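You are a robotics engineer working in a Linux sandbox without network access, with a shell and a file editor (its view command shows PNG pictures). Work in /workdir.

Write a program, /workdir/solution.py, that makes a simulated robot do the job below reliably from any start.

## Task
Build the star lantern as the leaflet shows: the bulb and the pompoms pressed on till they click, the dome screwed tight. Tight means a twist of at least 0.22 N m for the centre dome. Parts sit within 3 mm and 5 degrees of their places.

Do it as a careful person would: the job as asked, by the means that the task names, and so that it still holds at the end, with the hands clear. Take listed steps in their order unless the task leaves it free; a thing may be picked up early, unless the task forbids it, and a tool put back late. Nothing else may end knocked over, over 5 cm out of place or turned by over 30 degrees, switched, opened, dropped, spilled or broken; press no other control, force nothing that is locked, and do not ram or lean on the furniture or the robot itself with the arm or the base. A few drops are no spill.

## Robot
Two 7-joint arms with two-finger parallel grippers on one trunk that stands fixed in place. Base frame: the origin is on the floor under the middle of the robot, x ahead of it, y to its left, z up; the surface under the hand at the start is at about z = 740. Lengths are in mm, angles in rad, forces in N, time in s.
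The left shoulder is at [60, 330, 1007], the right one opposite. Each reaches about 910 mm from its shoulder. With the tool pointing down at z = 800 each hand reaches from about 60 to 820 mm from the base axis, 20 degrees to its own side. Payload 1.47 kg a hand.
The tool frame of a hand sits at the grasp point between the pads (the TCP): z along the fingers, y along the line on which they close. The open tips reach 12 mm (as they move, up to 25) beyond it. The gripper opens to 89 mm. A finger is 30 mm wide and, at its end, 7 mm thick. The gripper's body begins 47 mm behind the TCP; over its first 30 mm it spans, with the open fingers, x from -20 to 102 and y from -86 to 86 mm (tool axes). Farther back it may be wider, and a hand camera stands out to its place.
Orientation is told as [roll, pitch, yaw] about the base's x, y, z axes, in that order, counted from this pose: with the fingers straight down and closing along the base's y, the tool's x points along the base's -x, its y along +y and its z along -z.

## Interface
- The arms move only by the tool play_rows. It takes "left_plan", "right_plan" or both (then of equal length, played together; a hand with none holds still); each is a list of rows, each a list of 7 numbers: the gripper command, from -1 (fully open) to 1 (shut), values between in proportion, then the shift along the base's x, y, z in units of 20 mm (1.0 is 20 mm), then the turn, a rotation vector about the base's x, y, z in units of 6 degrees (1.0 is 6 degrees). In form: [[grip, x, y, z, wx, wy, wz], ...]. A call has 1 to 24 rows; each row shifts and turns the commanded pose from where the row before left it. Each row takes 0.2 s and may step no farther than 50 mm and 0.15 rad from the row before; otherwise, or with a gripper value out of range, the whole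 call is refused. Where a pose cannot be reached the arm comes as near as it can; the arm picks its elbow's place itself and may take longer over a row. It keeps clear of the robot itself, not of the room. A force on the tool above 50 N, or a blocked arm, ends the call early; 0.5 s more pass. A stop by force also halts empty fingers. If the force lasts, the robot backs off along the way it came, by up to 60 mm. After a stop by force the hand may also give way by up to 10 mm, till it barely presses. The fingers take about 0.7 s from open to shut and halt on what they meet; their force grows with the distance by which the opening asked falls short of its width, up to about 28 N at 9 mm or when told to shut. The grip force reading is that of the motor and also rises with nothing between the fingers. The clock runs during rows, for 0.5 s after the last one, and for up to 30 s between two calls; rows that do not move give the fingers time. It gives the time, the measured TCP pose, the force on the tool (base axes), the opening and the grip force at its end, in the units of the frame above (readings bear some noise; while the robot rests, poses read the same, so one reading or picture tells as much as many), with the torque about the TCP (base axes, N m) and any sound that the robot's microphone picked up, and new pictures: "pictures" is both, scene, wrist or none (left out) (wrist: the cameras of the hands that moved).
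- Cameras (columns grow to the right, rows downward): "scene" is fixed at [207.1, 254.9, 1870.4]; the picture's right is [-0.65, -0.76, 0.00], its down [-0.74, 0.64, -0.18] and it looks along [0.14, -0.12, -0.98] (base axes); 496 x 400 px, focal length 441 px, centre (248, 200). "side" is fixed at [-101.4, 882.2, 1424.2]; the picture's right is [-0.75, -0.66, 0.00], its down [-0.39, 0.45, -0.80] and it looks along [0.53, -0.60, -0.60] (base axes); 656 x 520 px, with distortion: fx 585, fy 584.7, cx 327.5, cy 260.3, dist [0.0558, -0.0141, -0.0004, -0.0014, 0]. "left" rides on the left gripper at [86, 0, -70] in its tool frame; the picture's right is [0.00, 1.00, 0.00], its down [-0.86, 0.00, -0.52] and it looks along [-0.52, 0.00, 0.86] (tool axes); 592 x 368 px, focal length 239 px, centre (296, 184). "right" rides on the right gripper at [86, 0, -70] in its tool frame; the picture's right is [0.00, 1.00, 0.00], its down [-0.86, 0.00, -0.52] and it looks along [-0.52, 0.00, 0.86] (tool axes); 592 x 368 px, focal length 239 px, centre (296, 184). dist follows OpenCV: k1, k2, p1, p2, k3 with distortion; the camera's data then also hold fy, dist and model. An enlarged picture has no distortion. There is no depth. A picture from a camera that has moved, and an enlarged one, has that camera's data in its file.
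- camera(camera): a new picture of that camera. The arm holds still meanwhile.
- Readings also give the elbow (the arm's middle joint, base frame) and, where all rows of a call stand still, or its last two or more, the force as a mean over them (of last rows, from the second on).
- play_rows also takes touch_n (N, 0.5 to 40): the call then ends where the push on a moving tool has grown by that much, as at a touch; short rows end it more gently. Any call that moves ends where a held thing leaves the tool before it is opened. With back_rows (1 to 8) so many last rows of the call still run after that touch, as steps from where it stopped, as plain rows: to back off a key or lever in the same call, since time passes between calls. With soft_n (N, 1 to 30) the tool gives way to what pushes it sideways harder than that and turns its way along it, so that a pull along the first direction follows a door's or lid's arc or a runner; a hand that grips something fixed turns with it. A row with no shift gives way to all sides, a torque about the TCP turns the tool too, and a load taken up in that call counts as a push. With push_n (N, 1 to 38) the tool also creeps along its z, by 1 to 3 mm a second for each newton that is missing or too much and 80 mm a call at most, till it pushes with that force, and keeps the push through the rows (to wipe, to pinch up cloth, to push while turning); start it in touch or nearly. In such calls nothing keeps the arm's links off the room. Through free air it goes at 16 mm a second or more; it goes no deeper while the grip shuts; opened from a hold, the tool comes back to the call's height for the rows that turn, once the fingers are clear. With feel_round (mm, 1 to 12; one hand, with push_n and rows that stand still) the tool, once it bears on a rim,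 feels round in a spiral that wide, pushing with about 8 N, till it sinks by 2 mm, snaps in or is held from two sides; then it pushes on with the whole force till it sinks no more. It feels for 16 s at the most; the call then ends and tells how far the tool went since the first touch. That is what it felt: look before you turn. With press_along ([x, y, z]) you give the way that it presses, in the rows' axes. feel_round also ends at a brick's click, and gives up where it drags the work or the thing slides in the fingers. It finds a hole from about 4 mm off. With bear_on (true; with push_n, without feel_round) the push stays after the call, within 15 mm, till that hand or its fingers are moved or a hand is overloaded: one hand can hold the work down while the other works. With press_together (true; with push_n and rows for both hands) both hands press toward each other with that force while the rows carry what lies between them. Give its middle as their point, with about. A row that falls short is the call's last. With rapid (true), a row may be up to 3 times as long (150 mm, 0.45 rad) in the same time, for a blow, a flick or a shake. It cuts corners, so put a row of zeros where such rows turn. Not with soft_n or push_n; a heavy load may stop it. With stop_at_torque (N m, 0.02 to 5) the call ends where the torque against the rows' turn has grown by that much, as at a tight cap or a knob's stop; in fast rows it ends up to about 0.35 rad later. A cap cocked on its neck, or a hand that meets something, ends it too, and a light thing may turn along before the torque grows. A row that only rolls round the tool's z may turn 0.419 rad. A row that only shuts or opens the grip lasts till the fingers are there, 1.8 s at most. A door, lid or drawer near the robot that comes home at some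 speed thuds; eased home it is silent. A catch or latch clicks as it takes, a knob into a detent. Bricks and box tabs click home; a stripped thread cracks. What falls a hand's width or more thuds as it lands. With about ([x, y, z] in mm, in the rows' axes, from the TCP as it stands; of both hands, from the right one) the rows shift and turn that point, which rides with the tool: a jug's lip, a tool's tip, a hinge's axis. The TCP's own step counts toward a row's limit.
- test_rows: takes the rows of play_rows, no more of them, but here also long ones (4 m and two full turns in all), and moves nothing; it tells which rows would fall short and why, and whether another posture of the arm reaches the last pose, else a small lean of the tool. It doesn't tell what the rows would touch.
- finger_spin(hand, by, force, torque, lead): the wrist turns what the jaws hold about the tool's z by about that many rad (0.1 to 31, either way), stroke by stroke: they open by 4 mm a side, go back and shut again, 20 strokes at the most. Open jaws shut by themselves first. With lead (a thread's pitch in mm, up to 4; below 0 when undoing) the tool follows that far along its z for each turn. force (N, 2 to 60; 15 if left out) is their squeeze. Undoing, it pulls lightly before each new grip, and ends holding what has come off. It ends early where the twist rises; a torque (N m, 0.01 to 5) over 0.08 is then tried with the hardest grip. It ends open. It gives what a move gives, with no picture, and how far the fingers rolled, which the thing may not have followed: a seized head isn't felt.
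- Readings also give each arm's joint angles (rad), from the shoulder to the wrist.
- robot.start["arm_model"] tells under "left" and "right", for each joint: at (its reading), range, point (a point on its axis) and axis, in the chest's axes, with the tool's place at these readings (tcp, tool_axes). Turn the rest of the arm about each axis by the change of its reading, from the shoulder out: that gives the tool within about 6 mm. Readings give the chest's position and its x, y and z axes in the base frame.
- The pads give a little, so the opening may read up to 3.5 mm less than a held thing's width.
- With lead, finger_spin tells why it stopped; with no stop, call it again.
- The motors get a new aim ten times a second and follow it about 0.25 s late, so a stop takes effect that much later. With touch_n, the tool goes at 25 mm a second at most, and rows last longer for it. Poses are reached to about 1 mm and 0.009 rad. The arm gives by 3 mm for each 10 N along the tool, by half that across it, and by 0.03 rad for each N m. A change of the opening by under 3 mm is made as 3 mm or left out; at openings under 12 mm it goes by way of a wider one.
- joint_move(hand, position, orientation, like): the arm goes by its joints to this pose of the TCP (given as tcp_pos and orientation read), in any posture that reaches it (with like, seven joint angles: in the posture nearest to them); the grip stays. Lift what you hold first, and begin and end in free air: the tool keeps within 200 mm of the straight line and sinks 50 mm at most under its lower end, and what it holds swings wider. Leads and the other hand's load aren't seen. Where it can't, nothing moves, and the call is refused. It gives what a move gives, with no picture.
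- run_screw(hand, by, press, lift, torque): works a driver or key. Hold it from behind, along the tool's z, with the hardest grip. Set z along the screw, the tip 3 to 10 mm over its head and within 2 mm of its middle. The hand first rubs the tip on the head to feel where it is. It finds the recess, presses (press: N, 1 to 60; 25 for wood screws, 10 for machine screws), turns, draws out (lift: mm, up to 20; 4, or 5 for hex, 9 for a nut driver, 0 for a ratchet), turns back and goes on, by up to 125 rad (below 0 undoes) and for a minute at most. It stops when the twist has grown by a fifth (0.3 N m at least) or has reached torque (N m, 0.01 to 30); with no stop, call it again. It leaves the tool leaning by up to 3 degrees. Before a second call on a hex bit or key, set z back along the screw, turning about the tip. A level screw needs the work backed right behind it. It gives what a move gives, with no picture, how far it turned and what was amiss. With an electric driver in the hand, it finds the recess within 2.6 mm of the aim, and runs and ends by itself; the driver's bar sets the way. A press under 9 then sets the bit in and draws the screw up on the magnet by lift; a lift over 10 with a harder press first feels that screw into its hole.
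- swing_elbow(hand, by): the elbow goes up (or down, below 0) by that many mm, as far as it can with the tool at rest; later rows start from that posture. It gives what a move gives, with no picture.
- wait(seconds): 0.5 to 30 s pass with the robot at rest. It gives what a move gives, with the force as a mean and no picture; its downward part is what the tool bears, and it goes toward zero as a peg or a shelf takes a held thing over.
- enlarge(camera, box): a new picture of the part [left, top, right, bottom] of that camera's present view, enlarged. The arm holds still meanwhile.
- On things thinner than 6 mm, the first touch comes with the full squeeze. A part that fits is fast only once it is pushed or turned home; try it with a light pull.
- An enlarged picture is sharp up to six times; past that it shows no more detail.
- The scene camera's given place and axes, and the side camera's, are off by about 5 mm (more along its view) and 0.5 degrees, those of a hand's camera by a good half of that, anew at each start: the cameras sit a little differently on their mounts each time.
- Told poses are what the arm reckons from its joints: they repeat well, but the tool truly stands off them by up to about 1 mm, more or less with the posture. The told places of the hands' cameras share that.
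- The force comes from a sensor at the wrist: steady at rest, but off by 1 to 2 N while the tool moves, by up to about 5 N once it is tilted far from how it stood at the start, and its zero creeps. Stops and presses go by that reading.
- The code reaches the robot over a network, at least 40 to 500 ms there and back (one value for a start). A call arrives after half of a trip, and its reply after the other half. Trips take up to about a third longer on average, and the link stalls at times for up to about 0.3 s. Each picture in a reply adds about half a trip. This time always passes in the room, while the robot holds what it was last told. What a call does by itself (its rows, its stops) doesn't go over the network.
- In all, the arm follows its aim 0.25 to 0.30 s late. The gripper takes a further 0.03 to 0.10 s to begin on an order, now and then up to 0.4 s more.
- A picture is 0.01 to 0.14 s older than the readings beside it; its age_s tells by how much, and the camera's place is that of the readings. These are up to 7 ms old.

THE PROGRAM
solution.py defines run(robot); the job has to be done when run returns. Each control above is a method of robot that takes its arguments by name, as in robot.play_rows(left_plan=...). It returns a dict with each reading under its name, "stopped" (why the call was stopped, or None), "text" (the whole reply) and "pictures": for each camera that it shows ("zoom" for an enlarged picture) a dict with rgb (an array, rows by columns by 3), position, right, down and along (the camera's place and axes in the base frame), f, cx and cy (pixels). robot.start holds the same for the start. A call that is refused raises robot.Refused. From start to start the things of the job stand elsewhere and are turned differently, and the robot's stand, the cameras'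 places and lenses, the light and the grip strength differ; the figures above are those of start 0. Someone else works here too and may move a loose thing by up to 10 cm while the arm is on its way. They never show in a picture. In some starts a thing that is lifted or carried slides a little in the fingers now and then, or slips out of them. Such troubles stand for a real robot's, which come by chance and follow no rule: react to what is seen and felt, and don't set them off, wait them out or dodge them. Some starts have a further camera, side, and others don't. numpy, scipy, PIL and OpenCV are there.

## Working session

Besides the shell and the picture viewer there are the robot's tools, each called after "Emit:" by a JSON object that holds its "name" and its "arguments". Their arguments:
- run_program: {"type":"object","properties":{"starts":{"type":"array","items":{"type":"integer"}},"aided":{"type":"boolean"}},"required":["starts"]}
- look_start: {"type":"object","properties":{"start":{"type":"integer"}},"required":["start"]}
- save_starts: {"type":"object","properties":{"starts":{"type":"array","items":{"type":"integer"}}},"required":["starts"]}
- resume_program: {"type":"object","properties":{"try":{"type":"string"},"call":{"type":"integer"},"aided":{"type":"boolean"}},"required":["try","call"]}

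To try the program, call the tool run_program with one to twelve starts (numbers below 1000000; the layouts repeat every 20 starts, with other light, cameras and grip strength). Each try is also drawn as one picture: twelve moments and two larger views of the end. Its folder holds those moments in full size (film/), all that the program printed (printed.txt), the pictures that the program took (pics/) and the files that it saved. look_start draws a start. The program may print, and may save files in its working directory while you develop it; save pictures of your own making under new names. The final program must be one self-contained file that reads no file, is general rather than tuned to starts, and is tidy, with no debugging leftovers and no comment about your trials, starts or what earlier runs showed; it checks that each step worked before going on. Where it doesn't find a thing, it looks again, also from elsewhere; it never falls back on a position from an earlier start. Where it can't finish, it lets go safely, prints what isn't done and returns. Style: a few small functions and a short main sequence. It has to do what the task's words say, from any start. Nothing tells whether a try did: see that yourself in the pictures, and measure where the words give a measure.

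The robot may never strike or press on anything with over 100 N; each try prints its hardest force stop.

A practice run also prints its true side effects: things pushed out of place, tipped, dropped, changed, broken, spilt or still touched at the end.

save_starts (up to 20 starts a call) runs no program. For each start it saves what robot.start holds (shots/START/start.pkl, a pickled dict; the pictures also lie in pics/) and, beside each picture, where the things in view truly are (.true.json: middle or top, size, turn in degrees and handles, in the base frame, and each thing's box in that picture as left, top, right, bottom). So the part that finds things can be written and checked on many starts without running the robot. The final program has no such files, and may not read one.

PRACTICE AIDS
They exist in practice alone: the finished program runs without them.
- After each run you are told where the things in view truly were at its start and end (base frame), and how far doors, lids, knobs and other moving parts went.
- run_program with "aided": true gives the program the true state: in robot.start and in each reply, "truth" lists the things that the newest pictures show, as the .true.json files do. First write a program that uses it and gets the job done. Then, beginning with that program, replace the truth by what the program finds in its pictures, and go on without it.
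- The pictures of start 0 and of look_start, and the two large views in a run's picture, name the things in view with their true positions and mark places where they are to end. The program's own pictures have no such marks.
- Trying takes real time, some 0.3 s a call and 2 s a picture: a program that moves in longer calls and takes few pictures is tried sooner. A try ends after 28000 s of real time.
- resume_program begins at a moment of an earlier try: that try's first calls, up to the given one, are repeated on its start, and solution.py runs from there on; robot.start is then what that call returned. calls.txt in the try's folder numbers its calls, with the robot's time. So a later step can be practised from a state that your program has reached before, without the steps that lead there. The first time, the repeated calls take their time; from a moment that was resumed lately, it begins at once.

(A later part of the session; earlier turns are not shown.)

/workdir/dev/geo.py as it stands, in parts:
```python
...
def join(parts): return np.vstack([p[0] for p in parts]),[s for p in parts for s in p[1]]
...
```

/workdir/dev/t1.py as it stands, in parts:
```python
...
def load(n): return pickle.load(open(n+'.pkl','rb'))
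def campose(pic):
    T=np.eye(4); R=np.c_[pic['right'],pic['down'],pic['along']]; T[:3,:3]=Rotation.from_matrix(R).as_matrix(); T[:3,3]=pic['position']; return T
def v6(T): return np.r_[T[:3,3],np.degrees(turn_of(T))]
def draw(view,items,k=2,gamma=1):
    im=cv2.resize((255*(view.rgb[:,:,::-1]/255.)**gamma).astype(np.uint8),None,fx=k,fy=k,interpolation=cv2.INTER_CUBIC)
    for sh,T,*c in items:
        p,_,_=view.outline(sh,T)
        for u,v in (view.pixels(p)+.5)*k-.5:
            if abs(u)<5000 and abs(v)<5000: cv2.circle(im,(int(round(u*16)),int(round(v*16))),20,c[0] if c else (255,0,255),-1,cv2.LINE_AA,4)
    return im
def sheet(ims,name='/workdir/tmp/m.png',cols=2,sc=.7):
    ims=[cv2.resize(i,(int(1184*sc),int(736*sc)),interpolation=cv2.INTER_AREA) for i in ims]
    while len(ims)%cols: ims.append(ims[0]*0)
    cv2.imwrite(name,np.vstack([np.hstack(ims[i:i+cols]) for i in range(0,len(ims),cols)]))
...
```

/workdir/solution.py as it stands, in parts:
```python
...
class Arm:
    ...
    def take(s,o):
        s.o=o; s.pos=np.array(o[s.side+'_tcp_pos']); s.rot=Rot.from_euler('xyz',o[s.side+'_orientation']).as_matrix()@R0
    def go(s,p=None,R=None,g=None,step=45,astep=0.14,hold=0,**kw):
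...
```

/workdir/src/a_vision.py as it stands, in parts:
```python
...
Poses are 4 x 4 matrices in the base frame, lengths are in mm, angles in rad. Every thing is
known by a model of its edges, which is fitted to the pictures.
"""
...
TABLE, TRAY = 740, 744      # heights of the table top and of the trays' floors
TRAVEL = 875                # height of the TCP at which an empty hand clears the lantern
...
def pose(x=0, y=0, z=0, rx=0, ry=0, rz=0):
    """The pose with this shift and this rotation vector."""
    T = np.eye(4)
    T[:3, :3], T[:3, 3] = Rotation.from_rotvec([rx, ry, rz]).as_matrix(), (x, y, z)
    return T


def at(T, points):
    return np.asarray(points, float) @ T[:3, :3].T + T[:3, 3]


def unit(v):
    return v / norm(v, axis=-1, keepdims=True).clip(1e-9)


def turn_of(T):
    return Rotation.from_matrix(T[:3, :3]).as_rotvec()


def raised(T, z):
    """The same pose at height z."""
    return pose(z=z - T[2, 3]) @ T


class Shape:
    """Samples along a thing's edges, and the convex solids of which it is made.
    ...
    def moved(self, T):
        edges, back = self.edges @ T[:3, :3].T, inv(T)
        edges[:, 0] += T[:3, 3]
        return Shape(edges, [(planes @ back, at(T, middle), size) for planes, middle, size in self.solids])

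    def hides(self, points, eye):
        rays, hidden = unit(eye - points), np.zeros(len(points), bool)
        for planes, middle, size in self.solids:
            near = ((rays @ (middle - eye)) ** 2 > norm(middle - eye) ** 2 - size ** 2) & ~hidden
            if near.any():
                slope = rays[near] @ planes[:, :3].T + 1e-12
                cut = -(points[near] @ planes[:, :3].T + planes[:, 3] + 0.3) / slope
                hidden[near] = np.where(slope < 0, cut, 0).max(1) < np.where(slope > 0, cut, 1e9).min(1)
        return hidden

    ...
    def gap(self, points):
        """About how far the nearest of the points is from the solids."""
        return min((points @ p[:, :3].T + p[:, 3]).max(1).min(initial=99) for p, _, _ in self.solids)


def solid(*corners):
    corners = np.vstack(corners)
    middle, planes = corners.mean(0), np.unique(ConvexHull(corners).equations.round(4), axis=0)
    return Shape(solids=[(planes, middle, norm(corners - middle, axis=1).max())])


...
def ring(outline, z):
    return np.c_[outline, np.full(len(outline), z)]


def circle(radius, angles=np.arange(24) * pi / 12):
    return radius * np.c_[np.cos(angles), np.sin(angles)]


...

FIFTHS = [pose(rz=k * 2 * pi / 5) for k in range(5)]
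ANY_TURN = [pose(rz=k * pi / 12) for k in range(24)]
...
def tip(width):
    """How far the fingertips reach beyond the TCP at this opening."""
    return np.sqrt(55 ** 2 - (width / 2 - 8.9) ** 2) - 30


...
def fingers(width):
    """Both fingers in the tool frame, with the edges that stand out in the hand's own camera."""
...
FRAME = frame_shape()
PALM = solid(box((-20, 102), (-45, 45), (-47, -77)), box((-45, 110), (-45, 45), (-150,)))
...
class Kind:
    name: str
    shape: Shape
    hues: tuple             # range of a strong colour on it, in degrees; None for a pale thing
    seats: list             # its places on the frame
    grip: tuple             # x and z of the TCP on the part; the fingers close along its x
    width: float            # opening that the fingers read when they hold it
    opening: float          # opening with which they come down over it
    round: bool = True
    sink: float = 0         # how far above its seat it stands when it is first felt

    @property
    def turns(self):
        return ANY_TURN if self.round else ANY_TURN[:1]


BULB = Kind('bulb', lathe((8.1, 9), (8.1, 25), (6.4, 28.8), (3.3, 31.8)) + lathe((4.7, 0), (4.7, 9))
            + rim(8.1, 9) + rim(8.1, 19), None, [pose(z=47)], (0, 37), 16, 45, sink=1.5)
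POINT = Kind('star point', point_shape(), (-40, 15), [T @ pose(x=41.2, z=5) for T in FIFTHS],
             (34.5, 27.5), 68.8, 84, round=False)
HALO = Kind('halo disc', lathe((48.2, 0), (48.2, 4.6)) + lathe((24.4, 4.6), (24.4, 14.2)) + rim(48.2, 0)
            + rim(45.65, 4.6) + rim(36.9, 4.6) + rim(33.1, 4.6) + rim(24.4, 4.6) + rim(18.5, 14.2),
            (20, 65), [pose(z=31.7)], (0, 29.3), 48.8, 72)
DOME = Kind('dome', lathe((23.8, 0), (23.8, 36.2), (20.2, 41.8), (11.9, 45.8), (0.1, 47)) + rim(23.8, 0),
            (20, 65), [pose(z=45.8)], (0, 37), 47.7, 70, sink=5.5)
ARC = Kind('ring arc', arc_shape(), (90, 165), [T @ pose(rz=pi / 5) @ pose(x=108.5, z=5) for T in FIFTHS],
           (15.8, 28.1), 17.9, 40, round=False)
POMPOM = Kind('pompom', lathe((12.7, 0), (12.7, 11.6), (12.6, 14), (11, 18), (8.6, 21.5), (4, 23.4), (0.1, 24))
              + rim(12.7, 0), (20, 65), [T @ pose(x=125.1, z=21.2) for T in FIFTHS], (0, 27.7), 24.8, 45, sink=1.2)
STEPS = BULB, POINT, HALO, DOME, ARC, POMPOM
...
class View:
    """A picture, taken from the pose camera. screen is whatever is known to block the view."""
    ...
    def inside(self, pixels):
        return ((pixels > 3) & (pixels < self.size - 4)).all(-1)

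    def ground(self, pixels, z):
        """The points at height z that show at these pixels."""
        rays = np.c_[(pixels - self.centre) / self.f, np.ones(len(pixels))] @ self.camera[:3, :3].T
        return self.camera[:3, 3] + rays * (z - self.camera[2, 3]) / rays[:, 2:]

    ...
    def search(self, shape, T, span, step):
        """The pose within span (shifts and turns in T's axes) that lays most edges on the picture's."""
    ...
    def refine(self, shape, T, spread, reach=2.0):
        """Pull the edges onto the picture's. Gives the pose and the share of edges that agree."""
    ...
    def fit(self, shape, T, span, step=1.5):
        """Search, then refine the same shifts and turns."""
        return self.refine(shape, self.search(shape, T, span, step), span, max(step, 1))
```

View /workdir/tmp/m.png

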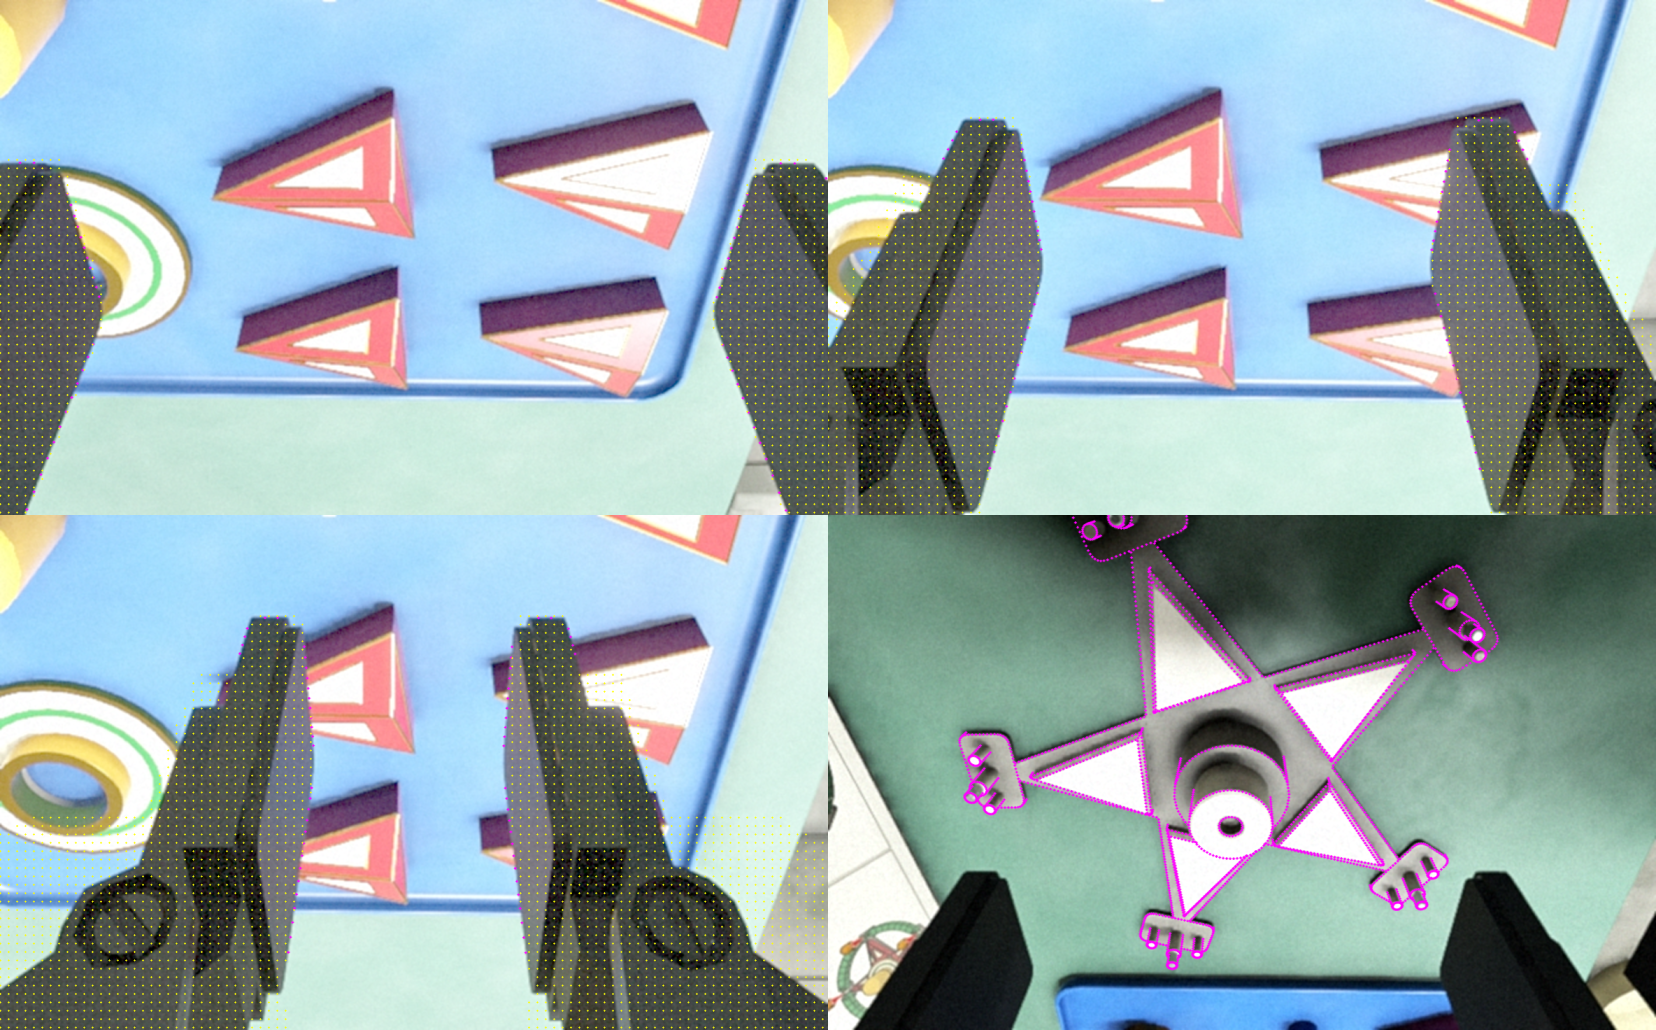

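```bash
cd /workdir/src && python3 - <<'E'
s=open('a_vision.py').read()
s=s.replace("""        return Shape(edges, [(planes @ back, at(T, middle), size) for planes, middle, size in self.solids])
""","""        return Shape(edges, [(planes @ back, at(T, corners)) for planes, corners in self.solids])
""")
s=s.replace("""        for planes, middle, size in self.solids:
            near = ((rays @ (middle - eye)) ** 2 > norm(middle - eye) ** 2 - size ** 2) & ~hidden
""","""        for planes, corners in self.solids:
            towards = unit(eye - corners.mean(0))
            near = (rays @ towards > (unit(eye - corners) @ towards).min()) & ~hidden
""")
s=s.replace("for p, _, _ in self.solids)","for p, _ in self.solids)")
s=s.replace("""    middle, planes = corners.mean(0), np.unique(ConvexHull(corners).equations.round(4), axis=0)
    return Shape(solids=[(planes, middle, norm(corners - middle, axis=1).max())])
""","""    return Shape(solids=[(np.unique(ConvexHull(corners).equations.round(4), axis=0), corners)])
""")
s=s.replace("""    @property
    def turns(self):
        return ANY_TURN if self.round else ANY_TURN[:1]
""","""    def __post_init__(self):
        self.middle = (self.shape.points.min(0) + self.shape.points.max(0)) / 2
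        self.radius = norm((self.shape.points - self.middle)[:, :2], axis=1).max()
        self.turns = ANY_TURN if self.round else ANY_TURN[:1]
        self.holds = [inv(pose(self.grip[0], 0, self.grip[1], rz=side) @ DOWN) for side in (pi / 2, -pi / 2)]


@dataclass(eq=False)
class Part:
    kind: Kind
    pose: np.ndarray

    @property
    def middle(self):
        return at(self.pose, self.kind.middle)

    @property
    def shape(self):
        return self.kind.shape.moved(self.pose)
""")
s=s.replace("FIFTHS = [","DOWN = np.diag([-1.0, 1, -1, 1])    # the tool with its fingers down, closing along y\nFIFTHS = [")
s+='''
    def cover(self, shape):
        """The pixels that the shape's solids cover."""
        mask = np.zeros(self.rgb.shape[:2], np.uint8)
        for _, corners in shape.solids:
            pixels = self.pixels(at(inv(self.camera), corners))
            cv2.fillConvexPoly(mask, cv2.convexHull(np.int32(pixels.round())), 1)
        return cv2.dilate(mask, np.ones((5, 5))) > 0

    def coloured(self, hues, saturation=0.5):
        """The pixels within this range of hues; the pale ones if there is none."""
        hue, strength, value = cv2.split(cv2.cvtColor(cv2.blur(self.rgb, (3, 3)) / np.float32(255), cv2.COLOR_RGB2HSV))
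        if hues is None:
            return (value > 0.3) & ((strength < 0.15) | (abs(hue - 55) < 30) & (strength < 0.55))
        return ((hue - hues[0]) % 360 < hues[1] - hues[0]) & (strength > saturation) & (value > 0.12)

    def floor(self, place, radius):
        """Height of what surrounds a place: a blue tray or the green table. None if neither does."""
        pixels = self.pixels(at(inv(self.camera), ring(circle(radius) + place[:2], TRAY)))
        u, v = pixels[self.inside(pixels)].astype(int).T
        tray, table = (self.coloured(hues, 0.1)[v, u].sum() for hues in ((195, 245), (100, 185)))
        return None if tray + table < 10 else TRAY if tray > table else TABLE


def find_parts(view, known):
    """The loose parts in a view, apart from the known shape."""
    free, found = ~view.cover(known + view.screen), []
    for kind in HALO, POINT, ARC, DOME, POMPOM, BULB:
        mask = cv2.morphologyEx(np.uint8(view.coloured(kind.hues) & free), cv2.MORPH_CLOSE, np.ones((3, 3)))
        count, labels = cv2.connectedComponents(mask)
        for label in 1 + np.argsort(-np.bincount(labels.ravel())[1:]):
            pixels = np.argwhere((labels == label) & free)[:, ::-1]
            if len(pixels) < 25:
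                continue
            patch = view.ground(pixels, TRAY + kind.middle[2])[:, :2]
            centre, radius = cv2.minEnclosingCircle(np.float32(patch))
            floor = view.floor(centre, kind.radius + 8)
            if floor is None or not 0.35 < radius / kind.radius < 2.2:
                continue
            span = 10 + abs(radius - kind.radius)
            shape = kind.shape.moved(pose(*-kind.middle[:2]))
            T = view.search(shape, pose(*centre, floor), (span, span, 0, 0, 0, 0 if kind.round else pi), 3)
            T, agreement = view.fit(shape, T, (3, 3, 0, 0, 0, 0 if kind.round else 0.1))
            if agreement > 0.6:
                found.append(Part(kind, T @ pose(*-kind.middle[:2])))
                free &= ~view.cover(found[-1].shape)
    return found
'''
open('a_vision.py','w').write(s)
E
cat > b_job.py <<'E'


# ---------------------------------------------------------------- moving

FAR, NEAR, OWN_FINGERS = (130, 10, 462, 216), (106, 70, 486, 306), (170, 180, 422, 337)     # picture boxes


class Setback(Exception):
    """A step that didn't work."""


class Arm:
    def __init__(self, robot, side):
        self.robot, self.side = robot, side
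        self.shoulder = np.array([60, 330 if side == 'left' else -330, 1007])
        self.mount, self.opening, self.heard = None, 89, ''
        self.read(robot.start)
        self.aim = self.tool

    def read(self, reply):
        self.tool = pose(*reply[self.side + '_tcp_pos'])
        self.tool[:3, :3] = Rotation.from_euler('xyz', reply[self.side + '_orientation']).as_matrix() @ DOWN[:3, :3]
        self.width, self.twist = reply[self.side + '_width'], reply[self.side + '_torque'][2]
        self.heard += reply['text'].partition('heard:')[2]

    def bearing(self, T):
        return np.arctan2(*(T[:2, 3] - self.shoulder[:2])[::-1])

    def wrist(self, T):
        """How far the wrist stands from its clockwise end at this pose, out of one turn."""
        return (np.arctan2(-T[0, 1], T[1, 1]) - self.bearing(T)) % (2 * pi)

    def swing(self, T):
        """The turn about the vertical that takes the tool to T without passing the wrist's end."""
        return self.wrist(T) + self.bearing(T) - self.wrist(self.aim) - self.bearing(self.aim)

    def reaches(self, T):
        x, y, z = at(T, (0, 0, -247)) - self.shoulder
        return np.hypot(np.hypot(x, y) - 76, z) < 628 and abs(self.wrist(T) - pi) < radians(160)

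    def play(self, steps, **options):
        """Play rows of shifts and turns. Tells whether they were stopped."""
        rows = [[1 - self.opening / 44.5, *map(float, step)] for step in steps / np.repeat([20, radians(6)], 3)]
        for first in range(0, len(rows), 24):
            reply = self.robot.play_rows(**{self.side + '_plan': rows[first:first + 24]}, **options)
            self.read(reply)
            if reply['stopped']:
                return True
        return False

    def go(self, T, step=45, turn_step=0.14, **options):
        """Move the tool straight to T. Tells whether it was stopped."""
        shift, swing = (T - self.aim)[:3, 3], self.swing(T)
        lean = turn_of(T @ inv(self.aim) @ pose(rz=-swing))
        count = 1 + int(max(norm(shift) / step, (abs(swing) + norm(lean)) / turn_step))
        way = [pose(0, 0, 0, *lean * t) @ pose(rz=swing * t) for t in np.linspace(0, 1, count + 1)]
        stopped = self.play([[*shift / count, *turn_of(b @ inv(a))] for a, b in zip(way, way[1:])], **options)
        astray = norm((T - self.tool)[:3, 3]) > 2.5 or norm(turn_of(T @ inv(self.tool))) > 0.025
        self.aim = self.tool if stopped or astray else T
        return stopped

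    def travel(self, T, step=45):
        """Move through free air."""
        if self.go(T, step) or norm((T - self.tool)[:3, 3]) > 10:
            raise Setback(f'the {self.side} arm did not get through')

    def rise(self, z=TRAVEL):
        if self.aim[2, 3] < z - 1:
            self.go(raised(self.aim, z), 15)

    def grip(self, opening):
        if opening != self.opening:
            self.opening = opening
            self.play(np.zeros((1, 6)))

    def holds(self, kind):
        return abs(self.width - kind.width) < 4

    def picture(self, box):
        reply = self.robot.enlarge(camera=self.side, box=list(box))
        self.read(reply)
        return reply['pictures']['zoom']

    def look(self, box=NEAR):
        picture = self.picture(box)
        return View(picture, self.tool @ self.mount, Shape(solids=fingers(self.width).moved(self.tool).solids))

    def calibrate(self):
        """Find where the camera sits on the hand, from a picture of the fingers."""
        self.grip(55)
        picture, told = self.picture(OWN_FINGERS), np.eye(4)
        told[:3] = np.transpose([picture[key] for key in ('right', 'down', 'along', 'position')])
        told[:3, :3] = Rotation.from_matrix(told[:3, :3]).as_matrix()
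        view, edges = View(picture, told, Shape()), Shape(fingers(self.width).edges)
        seen = view.search(edges, self.tool, (12, 9, 12, 0, 0, 0), 1)
        seen, agreement = view.refine(edges, seen, (3, 3, 3, 0.002, 0.002, 0.002), 1.5)
        if agreement < 0.7:
            raise Setback(f'the {self.side} camera does not show its fingers clearly')
        self.mount = inv(seen) @ told


# ---------------------------------------------------------------- building

class Job:
    def __init__(self, robot):
        self.arms = Arm(robot, 'left'), Arm(robot, 'right')
        self.frame = None       # pose of the frame
        self.fitted = []        # parts on it, with poses in its own frame
        self.loose = []         # parts that were seen lying about
        self.spots = []         # where parts lay before they were taken
        self.surveys = 0

    def lantern(self):
        return sum((part.shape for part in self.fitted), FRAME)

    def free_seats(self, kind):
        return [seat for seat in kind.seats if not any(part.pose is seat for part in self.fitted)]

    def obstacles(self, but=None):
        return np.vstack([at(self.frame, self.lantern().points)] + [p.shape.points for p in self.loose if p is not but])

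    def top_near(self, start, end, margin):
        """Height of the tallest thing within margin of the way from start to end."""
        points, way = self.obstacles(), (end - start)[:2]
        across = points[:, :2] - start[:2]
        across -= np.outer((across @ way / (way @ way + 1e-9)).clip(0, 1), way)
        return points[norm(across, axis=1) < margin, 2].max(initial=TRAY + 6)

    def make_room(self, arm):
        """Take the other arm out of the way."""
        other = self.arms[arm is self.arms[0]]
        side = np.sign(other.shoulder[1])
        if norm(other.aim[:2, 3] - (330, side * 520)) > 10:
            other.rise()
            other.travel(pose(330, side * 520, 1020, rz=side * pi / 2) @ DOWN)

    def overview(self, x, y):
        """A picture of the table around a place, each survey from another side."""
        arm = self.arms[int(y < 0)]
        self.make_room(arm)
        arm.rise()
        turns = np.sign(arm.shoulder[1]) * (pi / 2 + 2.4 * (self.surveys + np.arange(12)))
        arm.travel(next(filter(arm.reaches, (pose(x, y, 1120, rz=turn) @ pose(x=-70) @ DOWN for turn in turns))))
        if arm.mount is None:
            arm.calibrate()
        arm.grip(89)
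        return arm.look(FAR)

    def survey(self):
        """Find the frame and all loose parts anew."""
        self.loose, view = [], self.overview(490, 200)
        shape, turn = self.lantern(), pi if self.fitted else pi / 5
        rough = view.search(shape, pose(490, 200, TABLE), (200, 200, 0, 0, 0, turn), 7)
        frame, agreement = view.fit(shape, rough, (8, 8, 0, 0, 0, 0.1), 2)
        if agreement < 0.45:
            self.surveys += 1
            raise Setback('the frame was not found')
        self.frame = frame
        for view in view, self.overview(490, -130), self.overview(490, 530):
            self.loose += find_parts(view, sum((part.shape for part in self.loose), shape.moved(frame)))
        self.surveys += 1

    def track_frame(self, view):
        frame, agreement = view.fit(self.lantern(), self.frame, (6, 6, 0, 0, 0, 0.04), 2)
        if agreement < 0.35:
            raise Setback('the frame is not where it was')
        self.frame = frame

    def tool_poses(self, arm, kind, place, hold):
        """The poses within the arm's reach that have a part, held so, at a place."""
        return [T for T in (place @ turn @ inv(hold) for turn in kind.turns) if arm.reaches(T)]

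    def overhang(self, T):
        """How far the hand stands out behind the frame, where the leaflet is."""
        return max(0, at(T, PALM.solids[0][1])[:, 0].max() - self.frame[0, 3] - 150)

    def best_pose(self, arm, kind, place, hold, but=None):
        """Of those poses the one with most room around the hand and the least turning."""
        hand, points = fingers(kind.opening) + PALM, self.obstacles(but)
        points = points[norm(points - place[:3, 3], axis=1) < 170][::3]
        poses = self.tool_poses(arm, kind, place, hold)
        if not poses:
            raise Setback(f'the {kind.name} is out of reach')
        return min(poses, key=lambda T: abs(arm.swing(T)) + self.overhang(T) / 10
                   - min(hand.gap(at(inv(T), points)), 6))

    def plan(self, kind):
        """Choose arm, part, hold and goal: a seat, or else a spot from which the other arm can go on."""
        parts = [part for part in self.loose if part.kind is kind]
        seats = [Part(kind, seat) for seat in self.free_seats(kind)]
        if not parts:
            raise Setback(f'no {kind.name} was found')
        options = []
        for arm, part, hold in product(self.arms, parts, kind.holds):
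            if not self.tool_poses(arm, kind, part.pose, hold):
                continue
            other = self.arms[arm is self.arms[0]]
            remote = norm(part.middle - other.shoulder)
            for seat in seats:
                for T in self.tool_poses(arm, kind, self.frame @ seat.pose, hold):
                    options.append((self.overhang(T) - remote - norm(T[:3, 3] - other.shoulder), arm, part, hold, seat))
            for spot in self.spots:
                if spot.kind is kind and all(self.tool_poses(a, kind, spot.pose, hold) for a in self.arms):
                    options.append((1000 - remote + norm(spot.middle - other.shoulder) / 10, arm, part, hold, spot))
        if not options:
            raise Setback(f'no {kind.name} can be brought to its place')
        return min(options, key=lambda option: option[0])[1:]

    def pick(self, arm, part, hold):
        kind = part.kind
        self.make_room(arm)
        arm.rise()
        grasp = self.best_pose(arm, kind, part.pose, hold, part)
        arm.opening = kind.opening
        arm.travel(raised(grasp, TRAVEL - 15))
        part.pose, agreement = arm.look().fit(kind.shape, part.pose, (12, 12, 0, 0, 0, 0 if kind.round else 0.2), 2)
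        if agreement < 0.45:
            raise Setback(f'the {kind.name} is not where it was')
        grasp = self.best_pose(arm, kind, part.pose, hold, part)
        arm.travel(raised(grasp, TRAVEL - 20))
        if arm.go(grasp, 5, touch_n=6):
            raise Setback(f'the fingers met something on their way to the {kind.name}')
        arm.grip(0)
        if not arm.holds(kind):
            raise Setback(f'the {kind.name} was missed')
        self.loose.remove(part)
        self.spots.append(part)

    def carry(self, arm, kind, hold, place):
        """Bring the held part to just above a place."""
        T = self.best_pose(arm, kind, place, hold)
        start, end = at(arm.aim @ hold, kind.middle), at(place, kind.middle)
        hang = (T - place)[2, 3] + 10
        high = hang + self.top_near(start, end, max(kind.radius, 40) + 20)
        arm.rise(high)
        arm.travel(raised(T, high), 30)
        low = hang + self.top_near(end, end, kind.radius + 5)
        if low < high - 5 and arm.go(raised(T, low), 5, touch_n=6):
            raise Setback(f'the {kind.name} met something on its way down')
        if not arm.holds(kind):
            raise Setback(f'the {kind.name} slipped out')

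    def see_hold(self, arm, view, kind, hold):
        """How the part sits in the fingers now."""
        shape = kind.shape.moved(hold)
        seen = view.search(shape, arm.tool, (20, 0, 12, 0, 0.2, 0), 2.5)
        seen, agreement = view.fit(shape, seen, (3, 0.3, 3, 0, 0.05, 0 if kind.round else 0.05), 1)
        return inv(arm.tool) @ seen @ hold

    def seat(self, arm, kind, hold, seat):
        """Lower the held part onto its seat."""
        for _ in range(4):
            self.carry(arm, kind, hold, self.frame @ seat)
            view = arm.look()
            seen = self.see_hold(arm, view, kind, hold)
            view.screen += kind.shape.moved(arm.tool @ hold)
            self.track_frame(view)
            T = min(self.tool_poses(arm, kind, self.frame @ seat, hold), key=lambda T: abs(arm.swing(T)))
            arm.go(raised(T, arm.aim[2, 3]))
            arm.heard = ''
            arm.go(pose(z=10 if kind is POINT else -3) @ T, 2, touch_n=4)
            if (arm.tool - T)[2, 3] < (13 if kind is POINT else kind.sink + 2.5):
                return
        raise Setback(f'the {kind.name} does not go onto its seat')

    def check(self, arm, part):
        """Look whether a part that was let go sits in its place."""
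        view = arm.look()
        self.fitted.append(part)
        self.track_frame(view)
        self.fitted.remove(part)
        view.screen += self.lantern().moved(self.frame)
        place = self.frame @ part.pose
        seen, agreement = view.refine(part.kind.shape, place, (3, 3, 3, 0.05, 0.05, 0 if part.kind.round else 0.05))
        self.fitted.append(part)

    def move_one(self, kind):
        arm, part, hold, goal = self.plan(kind)
        self.pick(arm, part, hold)
        if goal in self.spots:
            self.carry(arm, kind, hold, goal.pose)
            arm.go(raised(arm.aim, (goal.pose @ inv(hold))[2, 3] - 6), 2, touch_n=4)
            arm.grip(kind.opening)
            self.spots.remove(goal)
            self.loose.append(goal)
            return
        self.seat(arm, kind, hold, goal.pose)
        if kind in (BULB, POMPOM):
            press_home(arm, kind)
        if kind is DOME:
            screw_tight(arm)
        arm.grip(kind.width + 7 if kind is POINT else kind.opening)
        arm.rise(max(arm.aim[2, 3] + 50, TRAVEL - 20))
        self.check(arm, goal)


def press_home(arm, kind):
    """Press the held part on till it clicks; with the fingertips if the grip alone won't do."""
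    start = arm.aim
    for force in 12, 20:
        if 'snap' not in arm.heard:
            arm.go(pose(z=-10) @ arm.aim, 0.8, touch_n=force)
    if 'snap' not in arm.heard:
        top = raised(start, start[2, 3] - kind.grip[1] + 2 * kind.middle[2] + tip(0))
        arm.grip(kind.opening)
        arm.go(pose(z=8) @ top, 10)
        arm.grip(0)
        for force in 25, 33, 40:
            if 'snap' not in arm.heard:
                arm.go(pose(z=-18) @ top, 1.2, touch_n=force)
        arm.go(pose(z=8) @ top, 10)
    if 'snap' not in arm.heard:
        raise Setback(f'the {kind.name} did not click')


def screw_tight(arm):
    """Screw the held dome down in strokes, then tighten it, pressing the frame onto the table."""
    def twist(to, turn_step=0.14, **options):
        T = arm.aim @ pose(rz=arm.wrist(arm.aim) - radians(to))
        stopped = arm.go(T, turn_step=turn_step, **options)
        arm.aim = arm.tool if stopped else raised(T, arm.tool[2, 3])
        return stopped

    def regrip():
        height = arm.tool[2, 3]
        arm.grip(DOME.width + 10)
        arm.aim = raised(arm.aim, arm.tool[2, 3])
        arm.go(raised(arm.aim @ pose(rz=arm.wrist(arm.aim) - radians(330)), height))
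        arm.grip(0)

    for _ in range(8):
        if arm.wrist(arm.aim) < radians(100):
            regrip()
        if twist(70, push_n=6, stop_at_torque=0.07):
            break
    for push in 16, 24:
        arm.play(np.zeros((6, 6)), push_n=push)
        twist(np.degrees(arm.wrist(arm.aim)) - 22, 0.017, push_n=push, stop_at_torque=0.32)
        if arm.twist > 0.28:
            return
    raise Setback('the dome did not come tight')


def run(robot):
    job = Job(robot)
    job.survey()
    for kind in STEPS:
        setbacks = 0
        while job.free_seats(kind) and setbacks < 3:
            try:
                job.move_one(kind)
            except Setback as setback:
                print(setback)
                setbacks += 1
                for arm in job.arms:
                    arm.grip(min(89, arm.width + 8))
                    arm.rise()
                job.survey()
    for arm in job.arms:
        job.make_room(arm)
E
cat > z_debug.py <<'E'


# ================= development logging (not part of the final file)
import pickle as _pk, time as _tm, traceback as _tb, sys as _sys
np.set_printoptions(precision=2, suppress=True, linewidth=200)
_L = []; _REC = []; _S = dict(n=0, pic=0, truth=None, job=None)
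def _v6(T): return np.r_[T[:3, 3], np.degrees(turn_of(T))]
def _log(*a):
    with open('log.txt', 'a') as f: f.write(f"[{_S['n']}] " + ' '.join(str(x) for x in a) + '\n')
class _Robot:
    def __init__(s, r): s._r = r; s.start = r.start; s.Refused = r.Refused; _S['truth'] = r.start.get('truth')
    def __getattr__(s, name):
        def call(**kw):
            o = getattr(s._r, name)(**kw); _S['n'] += 1; _S['o'] = o
            if o.get('truth'): _S['truth'] = o['truth']
            if 'heard' in o['text']: _log('   HEARD', o['text'].partition('heard:')[2].split('\n')[0])
            return o
        return call
def _wrap(cls, name, after=None, before=None):
    f = getattr(cls, name) if not isinstance(cls, dict) else cls[name]
    def g(*a, **k):
        if before: before(*a, **k)
        r = f(*a, **k)
        if after: after(r, *a, **k)
        return r
    if isinstance(cls, dict): cls[name] = g
    else: setattr(cls, name, g)
def _go(r, arm, T, *a, **k):
    o = _S['o']; s = arm.side
    _log('   go', s[0], k or '', 'at', arm.tool[:3, 3], 'wr', round(np.degrees(arm.wrist(arm.tool))), 'err', _v6(pose(*-T[:3, 3]) @ arm.tool @ inv(pose(*-T[:3, 3]) @ T)), 'F', o[s + '_force'], 'Tz', o[s + '_torque'][2], 'w', arm.width,
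         'q', np.round(o[s + '_joint angles'], 1), str(o['stopped'] or '')[:60])
_wrap(Arm, 'go', _go)
def _pic(r, arm, box):
    j = _S['job']
    _REC.append(dict(n=_S['n'], side=arm.side, tool=arm.tool, width=arm.width, mount=arm.mount, box=box, truth=_S['truth'], by=_sys._getframe(3).f_code.co_name, pic={k: v for k, v in r.items() if k != 'rgb'},
                     frame=j.frame, fitted=[(p.kind.name, p.pose) for p in j.fitted], loose=[(p.kind.name, p.pose) for p in j.loose], cur=_S.get('cur'), fits=[]))
    cv2.imwrite(f"v{_S['n']:03d}.png", r['rgb'][:, :, ::-1]); _log('  picture', _REC[-1]['by'])
_wrap(Arm, 'picture', _pic)
def _name(sh): return {len(k.shape.edges): k.name for k in STEPS}.get(len(sh.edges), 'frame' if len(sh.edges) > 3000 else 'fingers')
def _ref(r, view, shape, T, spread, *a):
    by = _sys._getframe(2).f_code.co_name; by = _sys._getframe(3).f_code.co_name if by == 'fit' else by
    _REC[-1]['fits'].append((by, _name(shape), r[0], r[1]))
    if by != 'find_parts': _log('  fit', by, _name(shape), _v6(r[0]) if by in ('pick', 'track_frame', 'survey') else _v6(inv(_REC[-1]['tool'] if by in ('see_hold', 'calibrate') else T) @ r[0]), 'q', round(r[1], 2))
_wrap(View, 'refine', _ref)
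def _plan(r, job, kind):
    _S['cur'] = (kind.name, r[1].pose, r[2], r[3].pose, r[3] in job.spots); _log('PLAN', kind.name, r[0].side, r[1].middle, '->', 'SPOT' if r[3] in job.spots else 'seat', r[3].middle, 't', _S['o']['time_s'])
_wrap(Job, 'plan', _plan)
_wrap(Job, 'survey', lambda r, job: _log('SURVEY', [(p.kind.name[:5], *p.middle.round().astype(int).tolist()) for p in job.loose]))
_wrap(Job, '__init__', lambda r, job, robot: _S.update(job=job))
_wrap(Setback, '__init__', lambda r, e, *a: _log('SETBACK', *a))
_run = run
def run(robot):
    t = _tm.process_time()
    try: _run(_Robot(robot))
    except Exception: print(_tb.format_exc()[-900:]); _log(_tb.format_exc())
    _log('END cpu', round(_tm.process_time() - t), 'sim', _S['o']['time_s']); _pk.dump(dict(rec=_REC, truth=_S['truth']), open('rec.pkl', 'wb'))
E
cat > ../build.sh <<'E'
#!/bin/bash
cd /workdir/src; cat a_vision.py b_job.py > ../dev/sol.py; cat ../dev/sol.py "$@" > ../solution.py; python3 -c "import sys; sys.path.insert(0,'..'); import solution"; wc -l ../dev/sol.py
E
chmod +x ../build.sh; ../build.sh z_debug.py
cat > ../dev/t2.py <<'E'
from t1 import *
import glob
ims=[]
for s in (0,1,3,6):
  st=pickle.load(open(f'../shots/{s}/start.pkl','rb'))
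  for h in ('left','right')[s==6:1+(s==6)]:
    pic=st['pictures'][h]; v=View(pic,campose(pic),Shape()); t=time.time()
    X=v.search(FRAME,pose(490,200,740),(200,200,0,0,0,pi/5),7); X,q=v.fit(FRAME,X,(8,8,0,0,0,.1),2); print(s,v6(X),q,time.time()-t)
    ps=find_parts(v,FRAME.moved(X)); print([(p.kind.name[:4],*p.middle[:2].round().tolist()) for p in ps],time.time()-t)
    ims.append(draw(v,[(FRAME,X)]+[(p.kind.shape,p.pose) for p in ps]))
sheet(ims)
E
cd ../dev; python3 t2.py
```

```text
751 ../dev/sol.py
0 [492.2  225.14 740.     0.    -0.     1.09] 0.554231394610889 1.5055184364318848
[('halo', 560.0, 589.0), ('star', 449.0, 620.0), ('star', 355.0, 534.0), ('ring', 417.0, -49.0), ('ring', 473.0, -54.0), ('ring', 530.0, -59.0), ('ring', 587.0, -64.0), ('dome', 559.0, 464.0), ('pomp', 406.0, -181.0), ('pomp', 465.0, -186.0), ('pomp', 524.0, -191.0), ('pomp', 583.0, -196.0), ('pomp', 346.0, -175.0), ('bulb', 443.0, 447.0)] 3.8971614837646484
1 [605.66 155.33 740.    -0.    -0.     0.21] 0.6957405588202978 1.4292197227478027
[('halo', 654.0, 566.0), ('star', 475.0, 399.0), ('star', 562.0, 501.0), ('star', 454.0, 479.0), ('ring', 452.0, -101.0), ('ring', 507.0, -98.0), ('ring', 563.0, -98.0), ('ring', 619.0, -98.0), ('ring', 619.0, -98.0), ('dome', 670.0, 444.0), ('pomp', 449.0, -227.0), ('pomp', 507.0, -227.0), ('pomp', 565.0, -227.0), ('pomp', 624.0, -228.0), ('pomp', 683.0, -228.0), ('bulb', 561.0, 411.0)] 4.4124321937561035
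3 [473.75 229.21 740.    -0.     0.    -2.6 ] 0.6949911451718948 1.5640554428100586
[('halo', 555.0, 586.0), ('star', 337.0, 472.0), ('star', 450.0, 547.0), ('star', 462.0, 634.0), ('star', 362.0, 646.0), ('star', 350.0, 559.0), ('ring', 354.0, -52.0), ('ring', 409.0, -46.0), ('ring', 465.0, -43.0), ('ring', 520.0, -40.0), ('ring', 575.0, -38.0), ('dome', 538.0, 463.0), ('pomp', 356.0, -178.0), ('pomp', 414.0, -175.0), ('pomp', 472.0, -172.0), ('pomp', 530.0, -169.0), ('pomp', 587.0, -166.0), ('bulb', 425.0, 463.0)] 4.088986158370972
6 [466.4  199.42 740.     0.    -0.     0.48] 0.6819678313276364 1.2951183319091797
[('star', 1093.0, -280.0), ('ring', 448.0, -89.0), ('ring', 504.0, -86.0), ('ring', 392.0, -93.0), ('ring', 560.0, -83.0), ('pomp', 340.0, -225.0), ('pomp', 399.0, -222.0), ('pomp', 457.0, -219.0), ('pomp', 516.0, -214.0), ('pomp', 575.0, -210.0), ('bulb', 286.0, -81.0)] 3.2694337368011475
```

Emit:
{"name": "run_program", "arguments": {"starts": [0], "aided": true}}

```text
start 0: the program crashed; ended at 8 s after 4 calls; force stops 0; side effects: none; picture: runs/013_start0/film.png
truly, at the start (base frame, mm): lantern frame middle [500.0, 225.0, 768.0], turned -89.0 degrees; star point middle [359.0, 618.0, 757.0], turned -9.0 degrees; ring arc middle [362.0, -42.0, 752.0], turned -5.0 degrees; star point middle [357.0, 531.0, 757.0], turned -5.0 degrees; ring arc middle [418.0, -46.0, 752.0], turned -5.0 degrees; star point middle [356.0, 444.0, 757.0], turned -1.0 degrees; ring arc middle [474.0, -50.0, 752.0], turned -5.0 degrees; star point middle [459.0, 620.0, 757.0], turned 3.0 degrees; ring arc middle [529.0, -55.0, 752.0], turned -5.0 degrees; star point middle [457.0, 533.0, 757.0], turned 7.0 degrees; ring arc middle [585.0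, -59.0, 752.0], turned -5.0 degrees; halo disc middle [558.0, 584.0, 751.0], turned -91.0 degrees; pompom middle [349.0, -169.0, 756.0], turned -95.0 degrees; pompom middle [407.0, -174.0, 756.0], turned -95.0 degrees; pompom middle [465.0, -178.0, 756.0], turned -95.0 degrees; pompom middle [522.0, -183.0, 756.0], turned -95.0 degrees
truly, at the end (base frame, mm): lantern frame middle [500.0, 225.0, 768.0], turned -89.0 degrees; star point middle [359.0, 618.0, 757.0], turned -9.0 degrees; ring arc middle [362.0, -42.0, 752.0], turned -5.0 degrees; star point middle [357.0, 531.0, 757.0], turned -5.0 degrees; ring arc middle [418.0, -46.0, 752.0], turned -5.0 degrees; star point middle [356.0, 444.0, 757.0], turned -1.0 degrees; ring arc middle [474.0, -50.0, 752.0], turned -5.0 degrees; star point middle [459.0, 620.0, 757.0], turned 3.0 degrees; ring arc middle [529.0, -55.0, 752.0], turned -5.0 degrees; star point middle [457.0, 533.0, 757.0], turned 7.0 degrees; ring arc middle [585.0, -59.0, 752.0], turned -5.0 degrees; halo disc middle [558.0, 584.0, 751.0], turned -91.0 degrees; pompom middle [349.0, -169.0, 756.0], turned -95.0 degrees; pompom middle [407.0, -174.0, 756.0], turned -95.0 degrees; pompom middle [465.0, -178.0, 756.0], turned -95.0 degrees; pompom middle [522.0, -183.0, 756.0], turned -95.0 degrees
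ion.py", line 805, in run
    try: _run(_Robot(robot))
         ~~~~^^^^^^^^^^^^^^^
  File "solution.py", line 737, in run
    job.survey()
    ~~~~~~~~~~^^
  File "solution.py", line 774, in g
    r = f(*a, **k)
  File "solution.py", line 542, in survey
    self.loose, view = [], self.overview(490, 200)
                           ~~~~~~~~~~~~~^^^^^^^^^^
  File "solution.py", line 536, in overview
    arm.calibrate()
    ~~~~~~~~~~~~~^^
  File "solution.py", line 482, in calibrate
    picture, told = self.picture(OWN_FINGERS), np.eye(4)
                    ~~~~~~~~~~~~^^^^^^^^^^^^^
  File "solution.py", line 774, in g
    r = f(*a, **k)
  File "solution.py", line 472, in picture
    self.read(reply)
    ~~~~~~~~~^^^^^^^
  File "solution.py", line 412, in read
    self.tool = pose(*reply[self.side + '_tcp_pos'])
                      ~~~~~^^^^^^^^^^^^^^^^^^^^^^^^
KeyError: 'left_tcp_pos'

Traceback (most recent call last):
  File "solution.py", line 807, in run
    _log('END cpu', round(_tm.process_time() - t), 'sim', _S['o']['time_s']); _pk.dump(dict(rec=_REC, truth=_S['truth']), open('rec.pkl', 'wb'))
                                                          ~~~~~~~^^^^^^^^^^
KeyError: 'time_s'
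```

```bash
cd /workdir/src && python3 - <<'E'
s=open('b_job.py').read()
s=s.replace("""        reply = self.robot.enlarge(camera=self.side, box=list(box))
        self.read(reply)
        return reply['pictures']['zoom']
""","""        return self.robot.enlarge(camera=self.side, box=list(box))['pictures']['zoom']
""")
open('b_job.py','w').write(s)
s=open('z_debug.py').read()
s=s.replace("_S['n'] += 1; _S['o'] = o","_S['n'] += 1\n            if 'time_s' in o: _S['o'] = o")
s=s.replace("tool=arm.tool, width","tool=arm.tool, aim=arm.aim, width")
open('z_debug.py','w').write(s)
E
../build.sh z_debug.py
```

```text
749 ../dev/sol.py
```

Emit:
{"name": "run_program", "arguments": {"starts": [0], "aided": true}}

```text
start 0: the program ran to its end; ended at 375 s after 173 calls; force stops 0; side effects: none; picture: runs/014_start0/film.png
truly, at the start (base frame, mm): lantern frame middle [500.0, 225.0, 768.0], turned -89.0 degrees; star point middle [359.0, 618.0, 757.0], turned -9.0 degrees; ring arc middle [362.0, -42.0, 752.0], turned -5.0 degrees; star point middle [357.0, 531.0, 757.0], turned -5.0 degrees; ring arc middle [418.0, -46.0, 752.0], turned -5.0 degrees; star point middle [356.0, 444.0, 757.0], turned -1.0 degrees; ring arc middle [474.0, -50.0, 752.0], turned -5.0 degrees; star point middle [459.0, 620.0, 757.0], turned 3.0 degrees; ring arc middle [529.0, -55.0, 752.0], turned -5.0 degrees; star point middle [457.0, 533.0, 757.0], turned 7.0 degrees; ring arc middle [585.0, -59.0, 752.0], turned -5.0 degrees; halo disc middle [558.0, 584.0, 751.0], turned -91.0 degrees; pompom middle [349.0, -169.0, 756.0], turned -95.0 degrees; pompom middle [407.0, -174.0, 756.0], turned -95.0 degrees; pompom middle [465.0, -178.0, 756.0], turned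 -95.0 degrees; pompom middle [522.0, -183.0, 756.0], turned -95.0 degrees
truly, at the end (base frame, mm): lantern frame middle [506.0, 221.0, 768.0], turned -92.0 degrees; star point middle [574.0, 219.0, 758.0], turned -2.0 degrees; ring arc middle [362.0, -42.0, 752.0], turned -5.0 degrees; star point middle [520.0, 150.0, 758.0], turned -74.0 degrees; ring arc middle [418.0, -46.0, 752.0], turned -5.0 degrees; star point middle [436.0, 179.0, 758.0], turned -146.0 degrees; ring arc middle [474.0, -50.0, 752.0], turned -5.0 degrees; star point middle [524.0, 293.0, 758.0], turned 70.0 degrees; ring arc middle [529.0, -55.0, 752.0], turned -5.0 degrees; star point middle [439.0, 268.0, 758.0], turned 142.0 degrees; ring arc middle [585.0, -59.0, 752.0], turned -5.0 degrees; halo disc middle [499.0, 221.0, 778.0], turned -94.0 degrees; pompom middle [349.0, -169.0, 756.0], turned -95.0 degrees; pompom middle [407.0, -174.0, 756.0], turned -95.0 degrees; pompom middle [465.0, -178.0, 756.0], turned -95.0 degrees; pompom middle [522.0, -183.0, 756.0], turned -95.0 degrees
no bulb was found
no bulb was found
the dome did not come tight
Traceback (most recent call last):
  File "solution.py", line 740, in run
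    job.move_one(kind)
    ~~~~~~~~~~~~^^^^^^
  File "solution.py", line 680, in move_one
    screw_tight(arm)
    ~~~~~~~~~~~^^^^^
  File "solution.py", line 730, in screw_tight
    raise Setback('the dome did not come tight')
<run_path>.Setback: the dome did not come tight

During handling of the above exception, another exception occurred:

Traceback (most recent call last):
  File "solution.py", line 804, in run
    try: _run(_Robot(robot))
         ~~~~^^^^^^^^^^^^^^^
  File "solution.py", line 747, in run
    job.survey()
    ~~~~~~~~~~^^
  File "solution.py", line 773, in g
    r = f(*a, **k)
  File "solution.py", line 546, in survey
    raise Setback('the frame was not found')
<run_path>.Setback: the frame was not found
```

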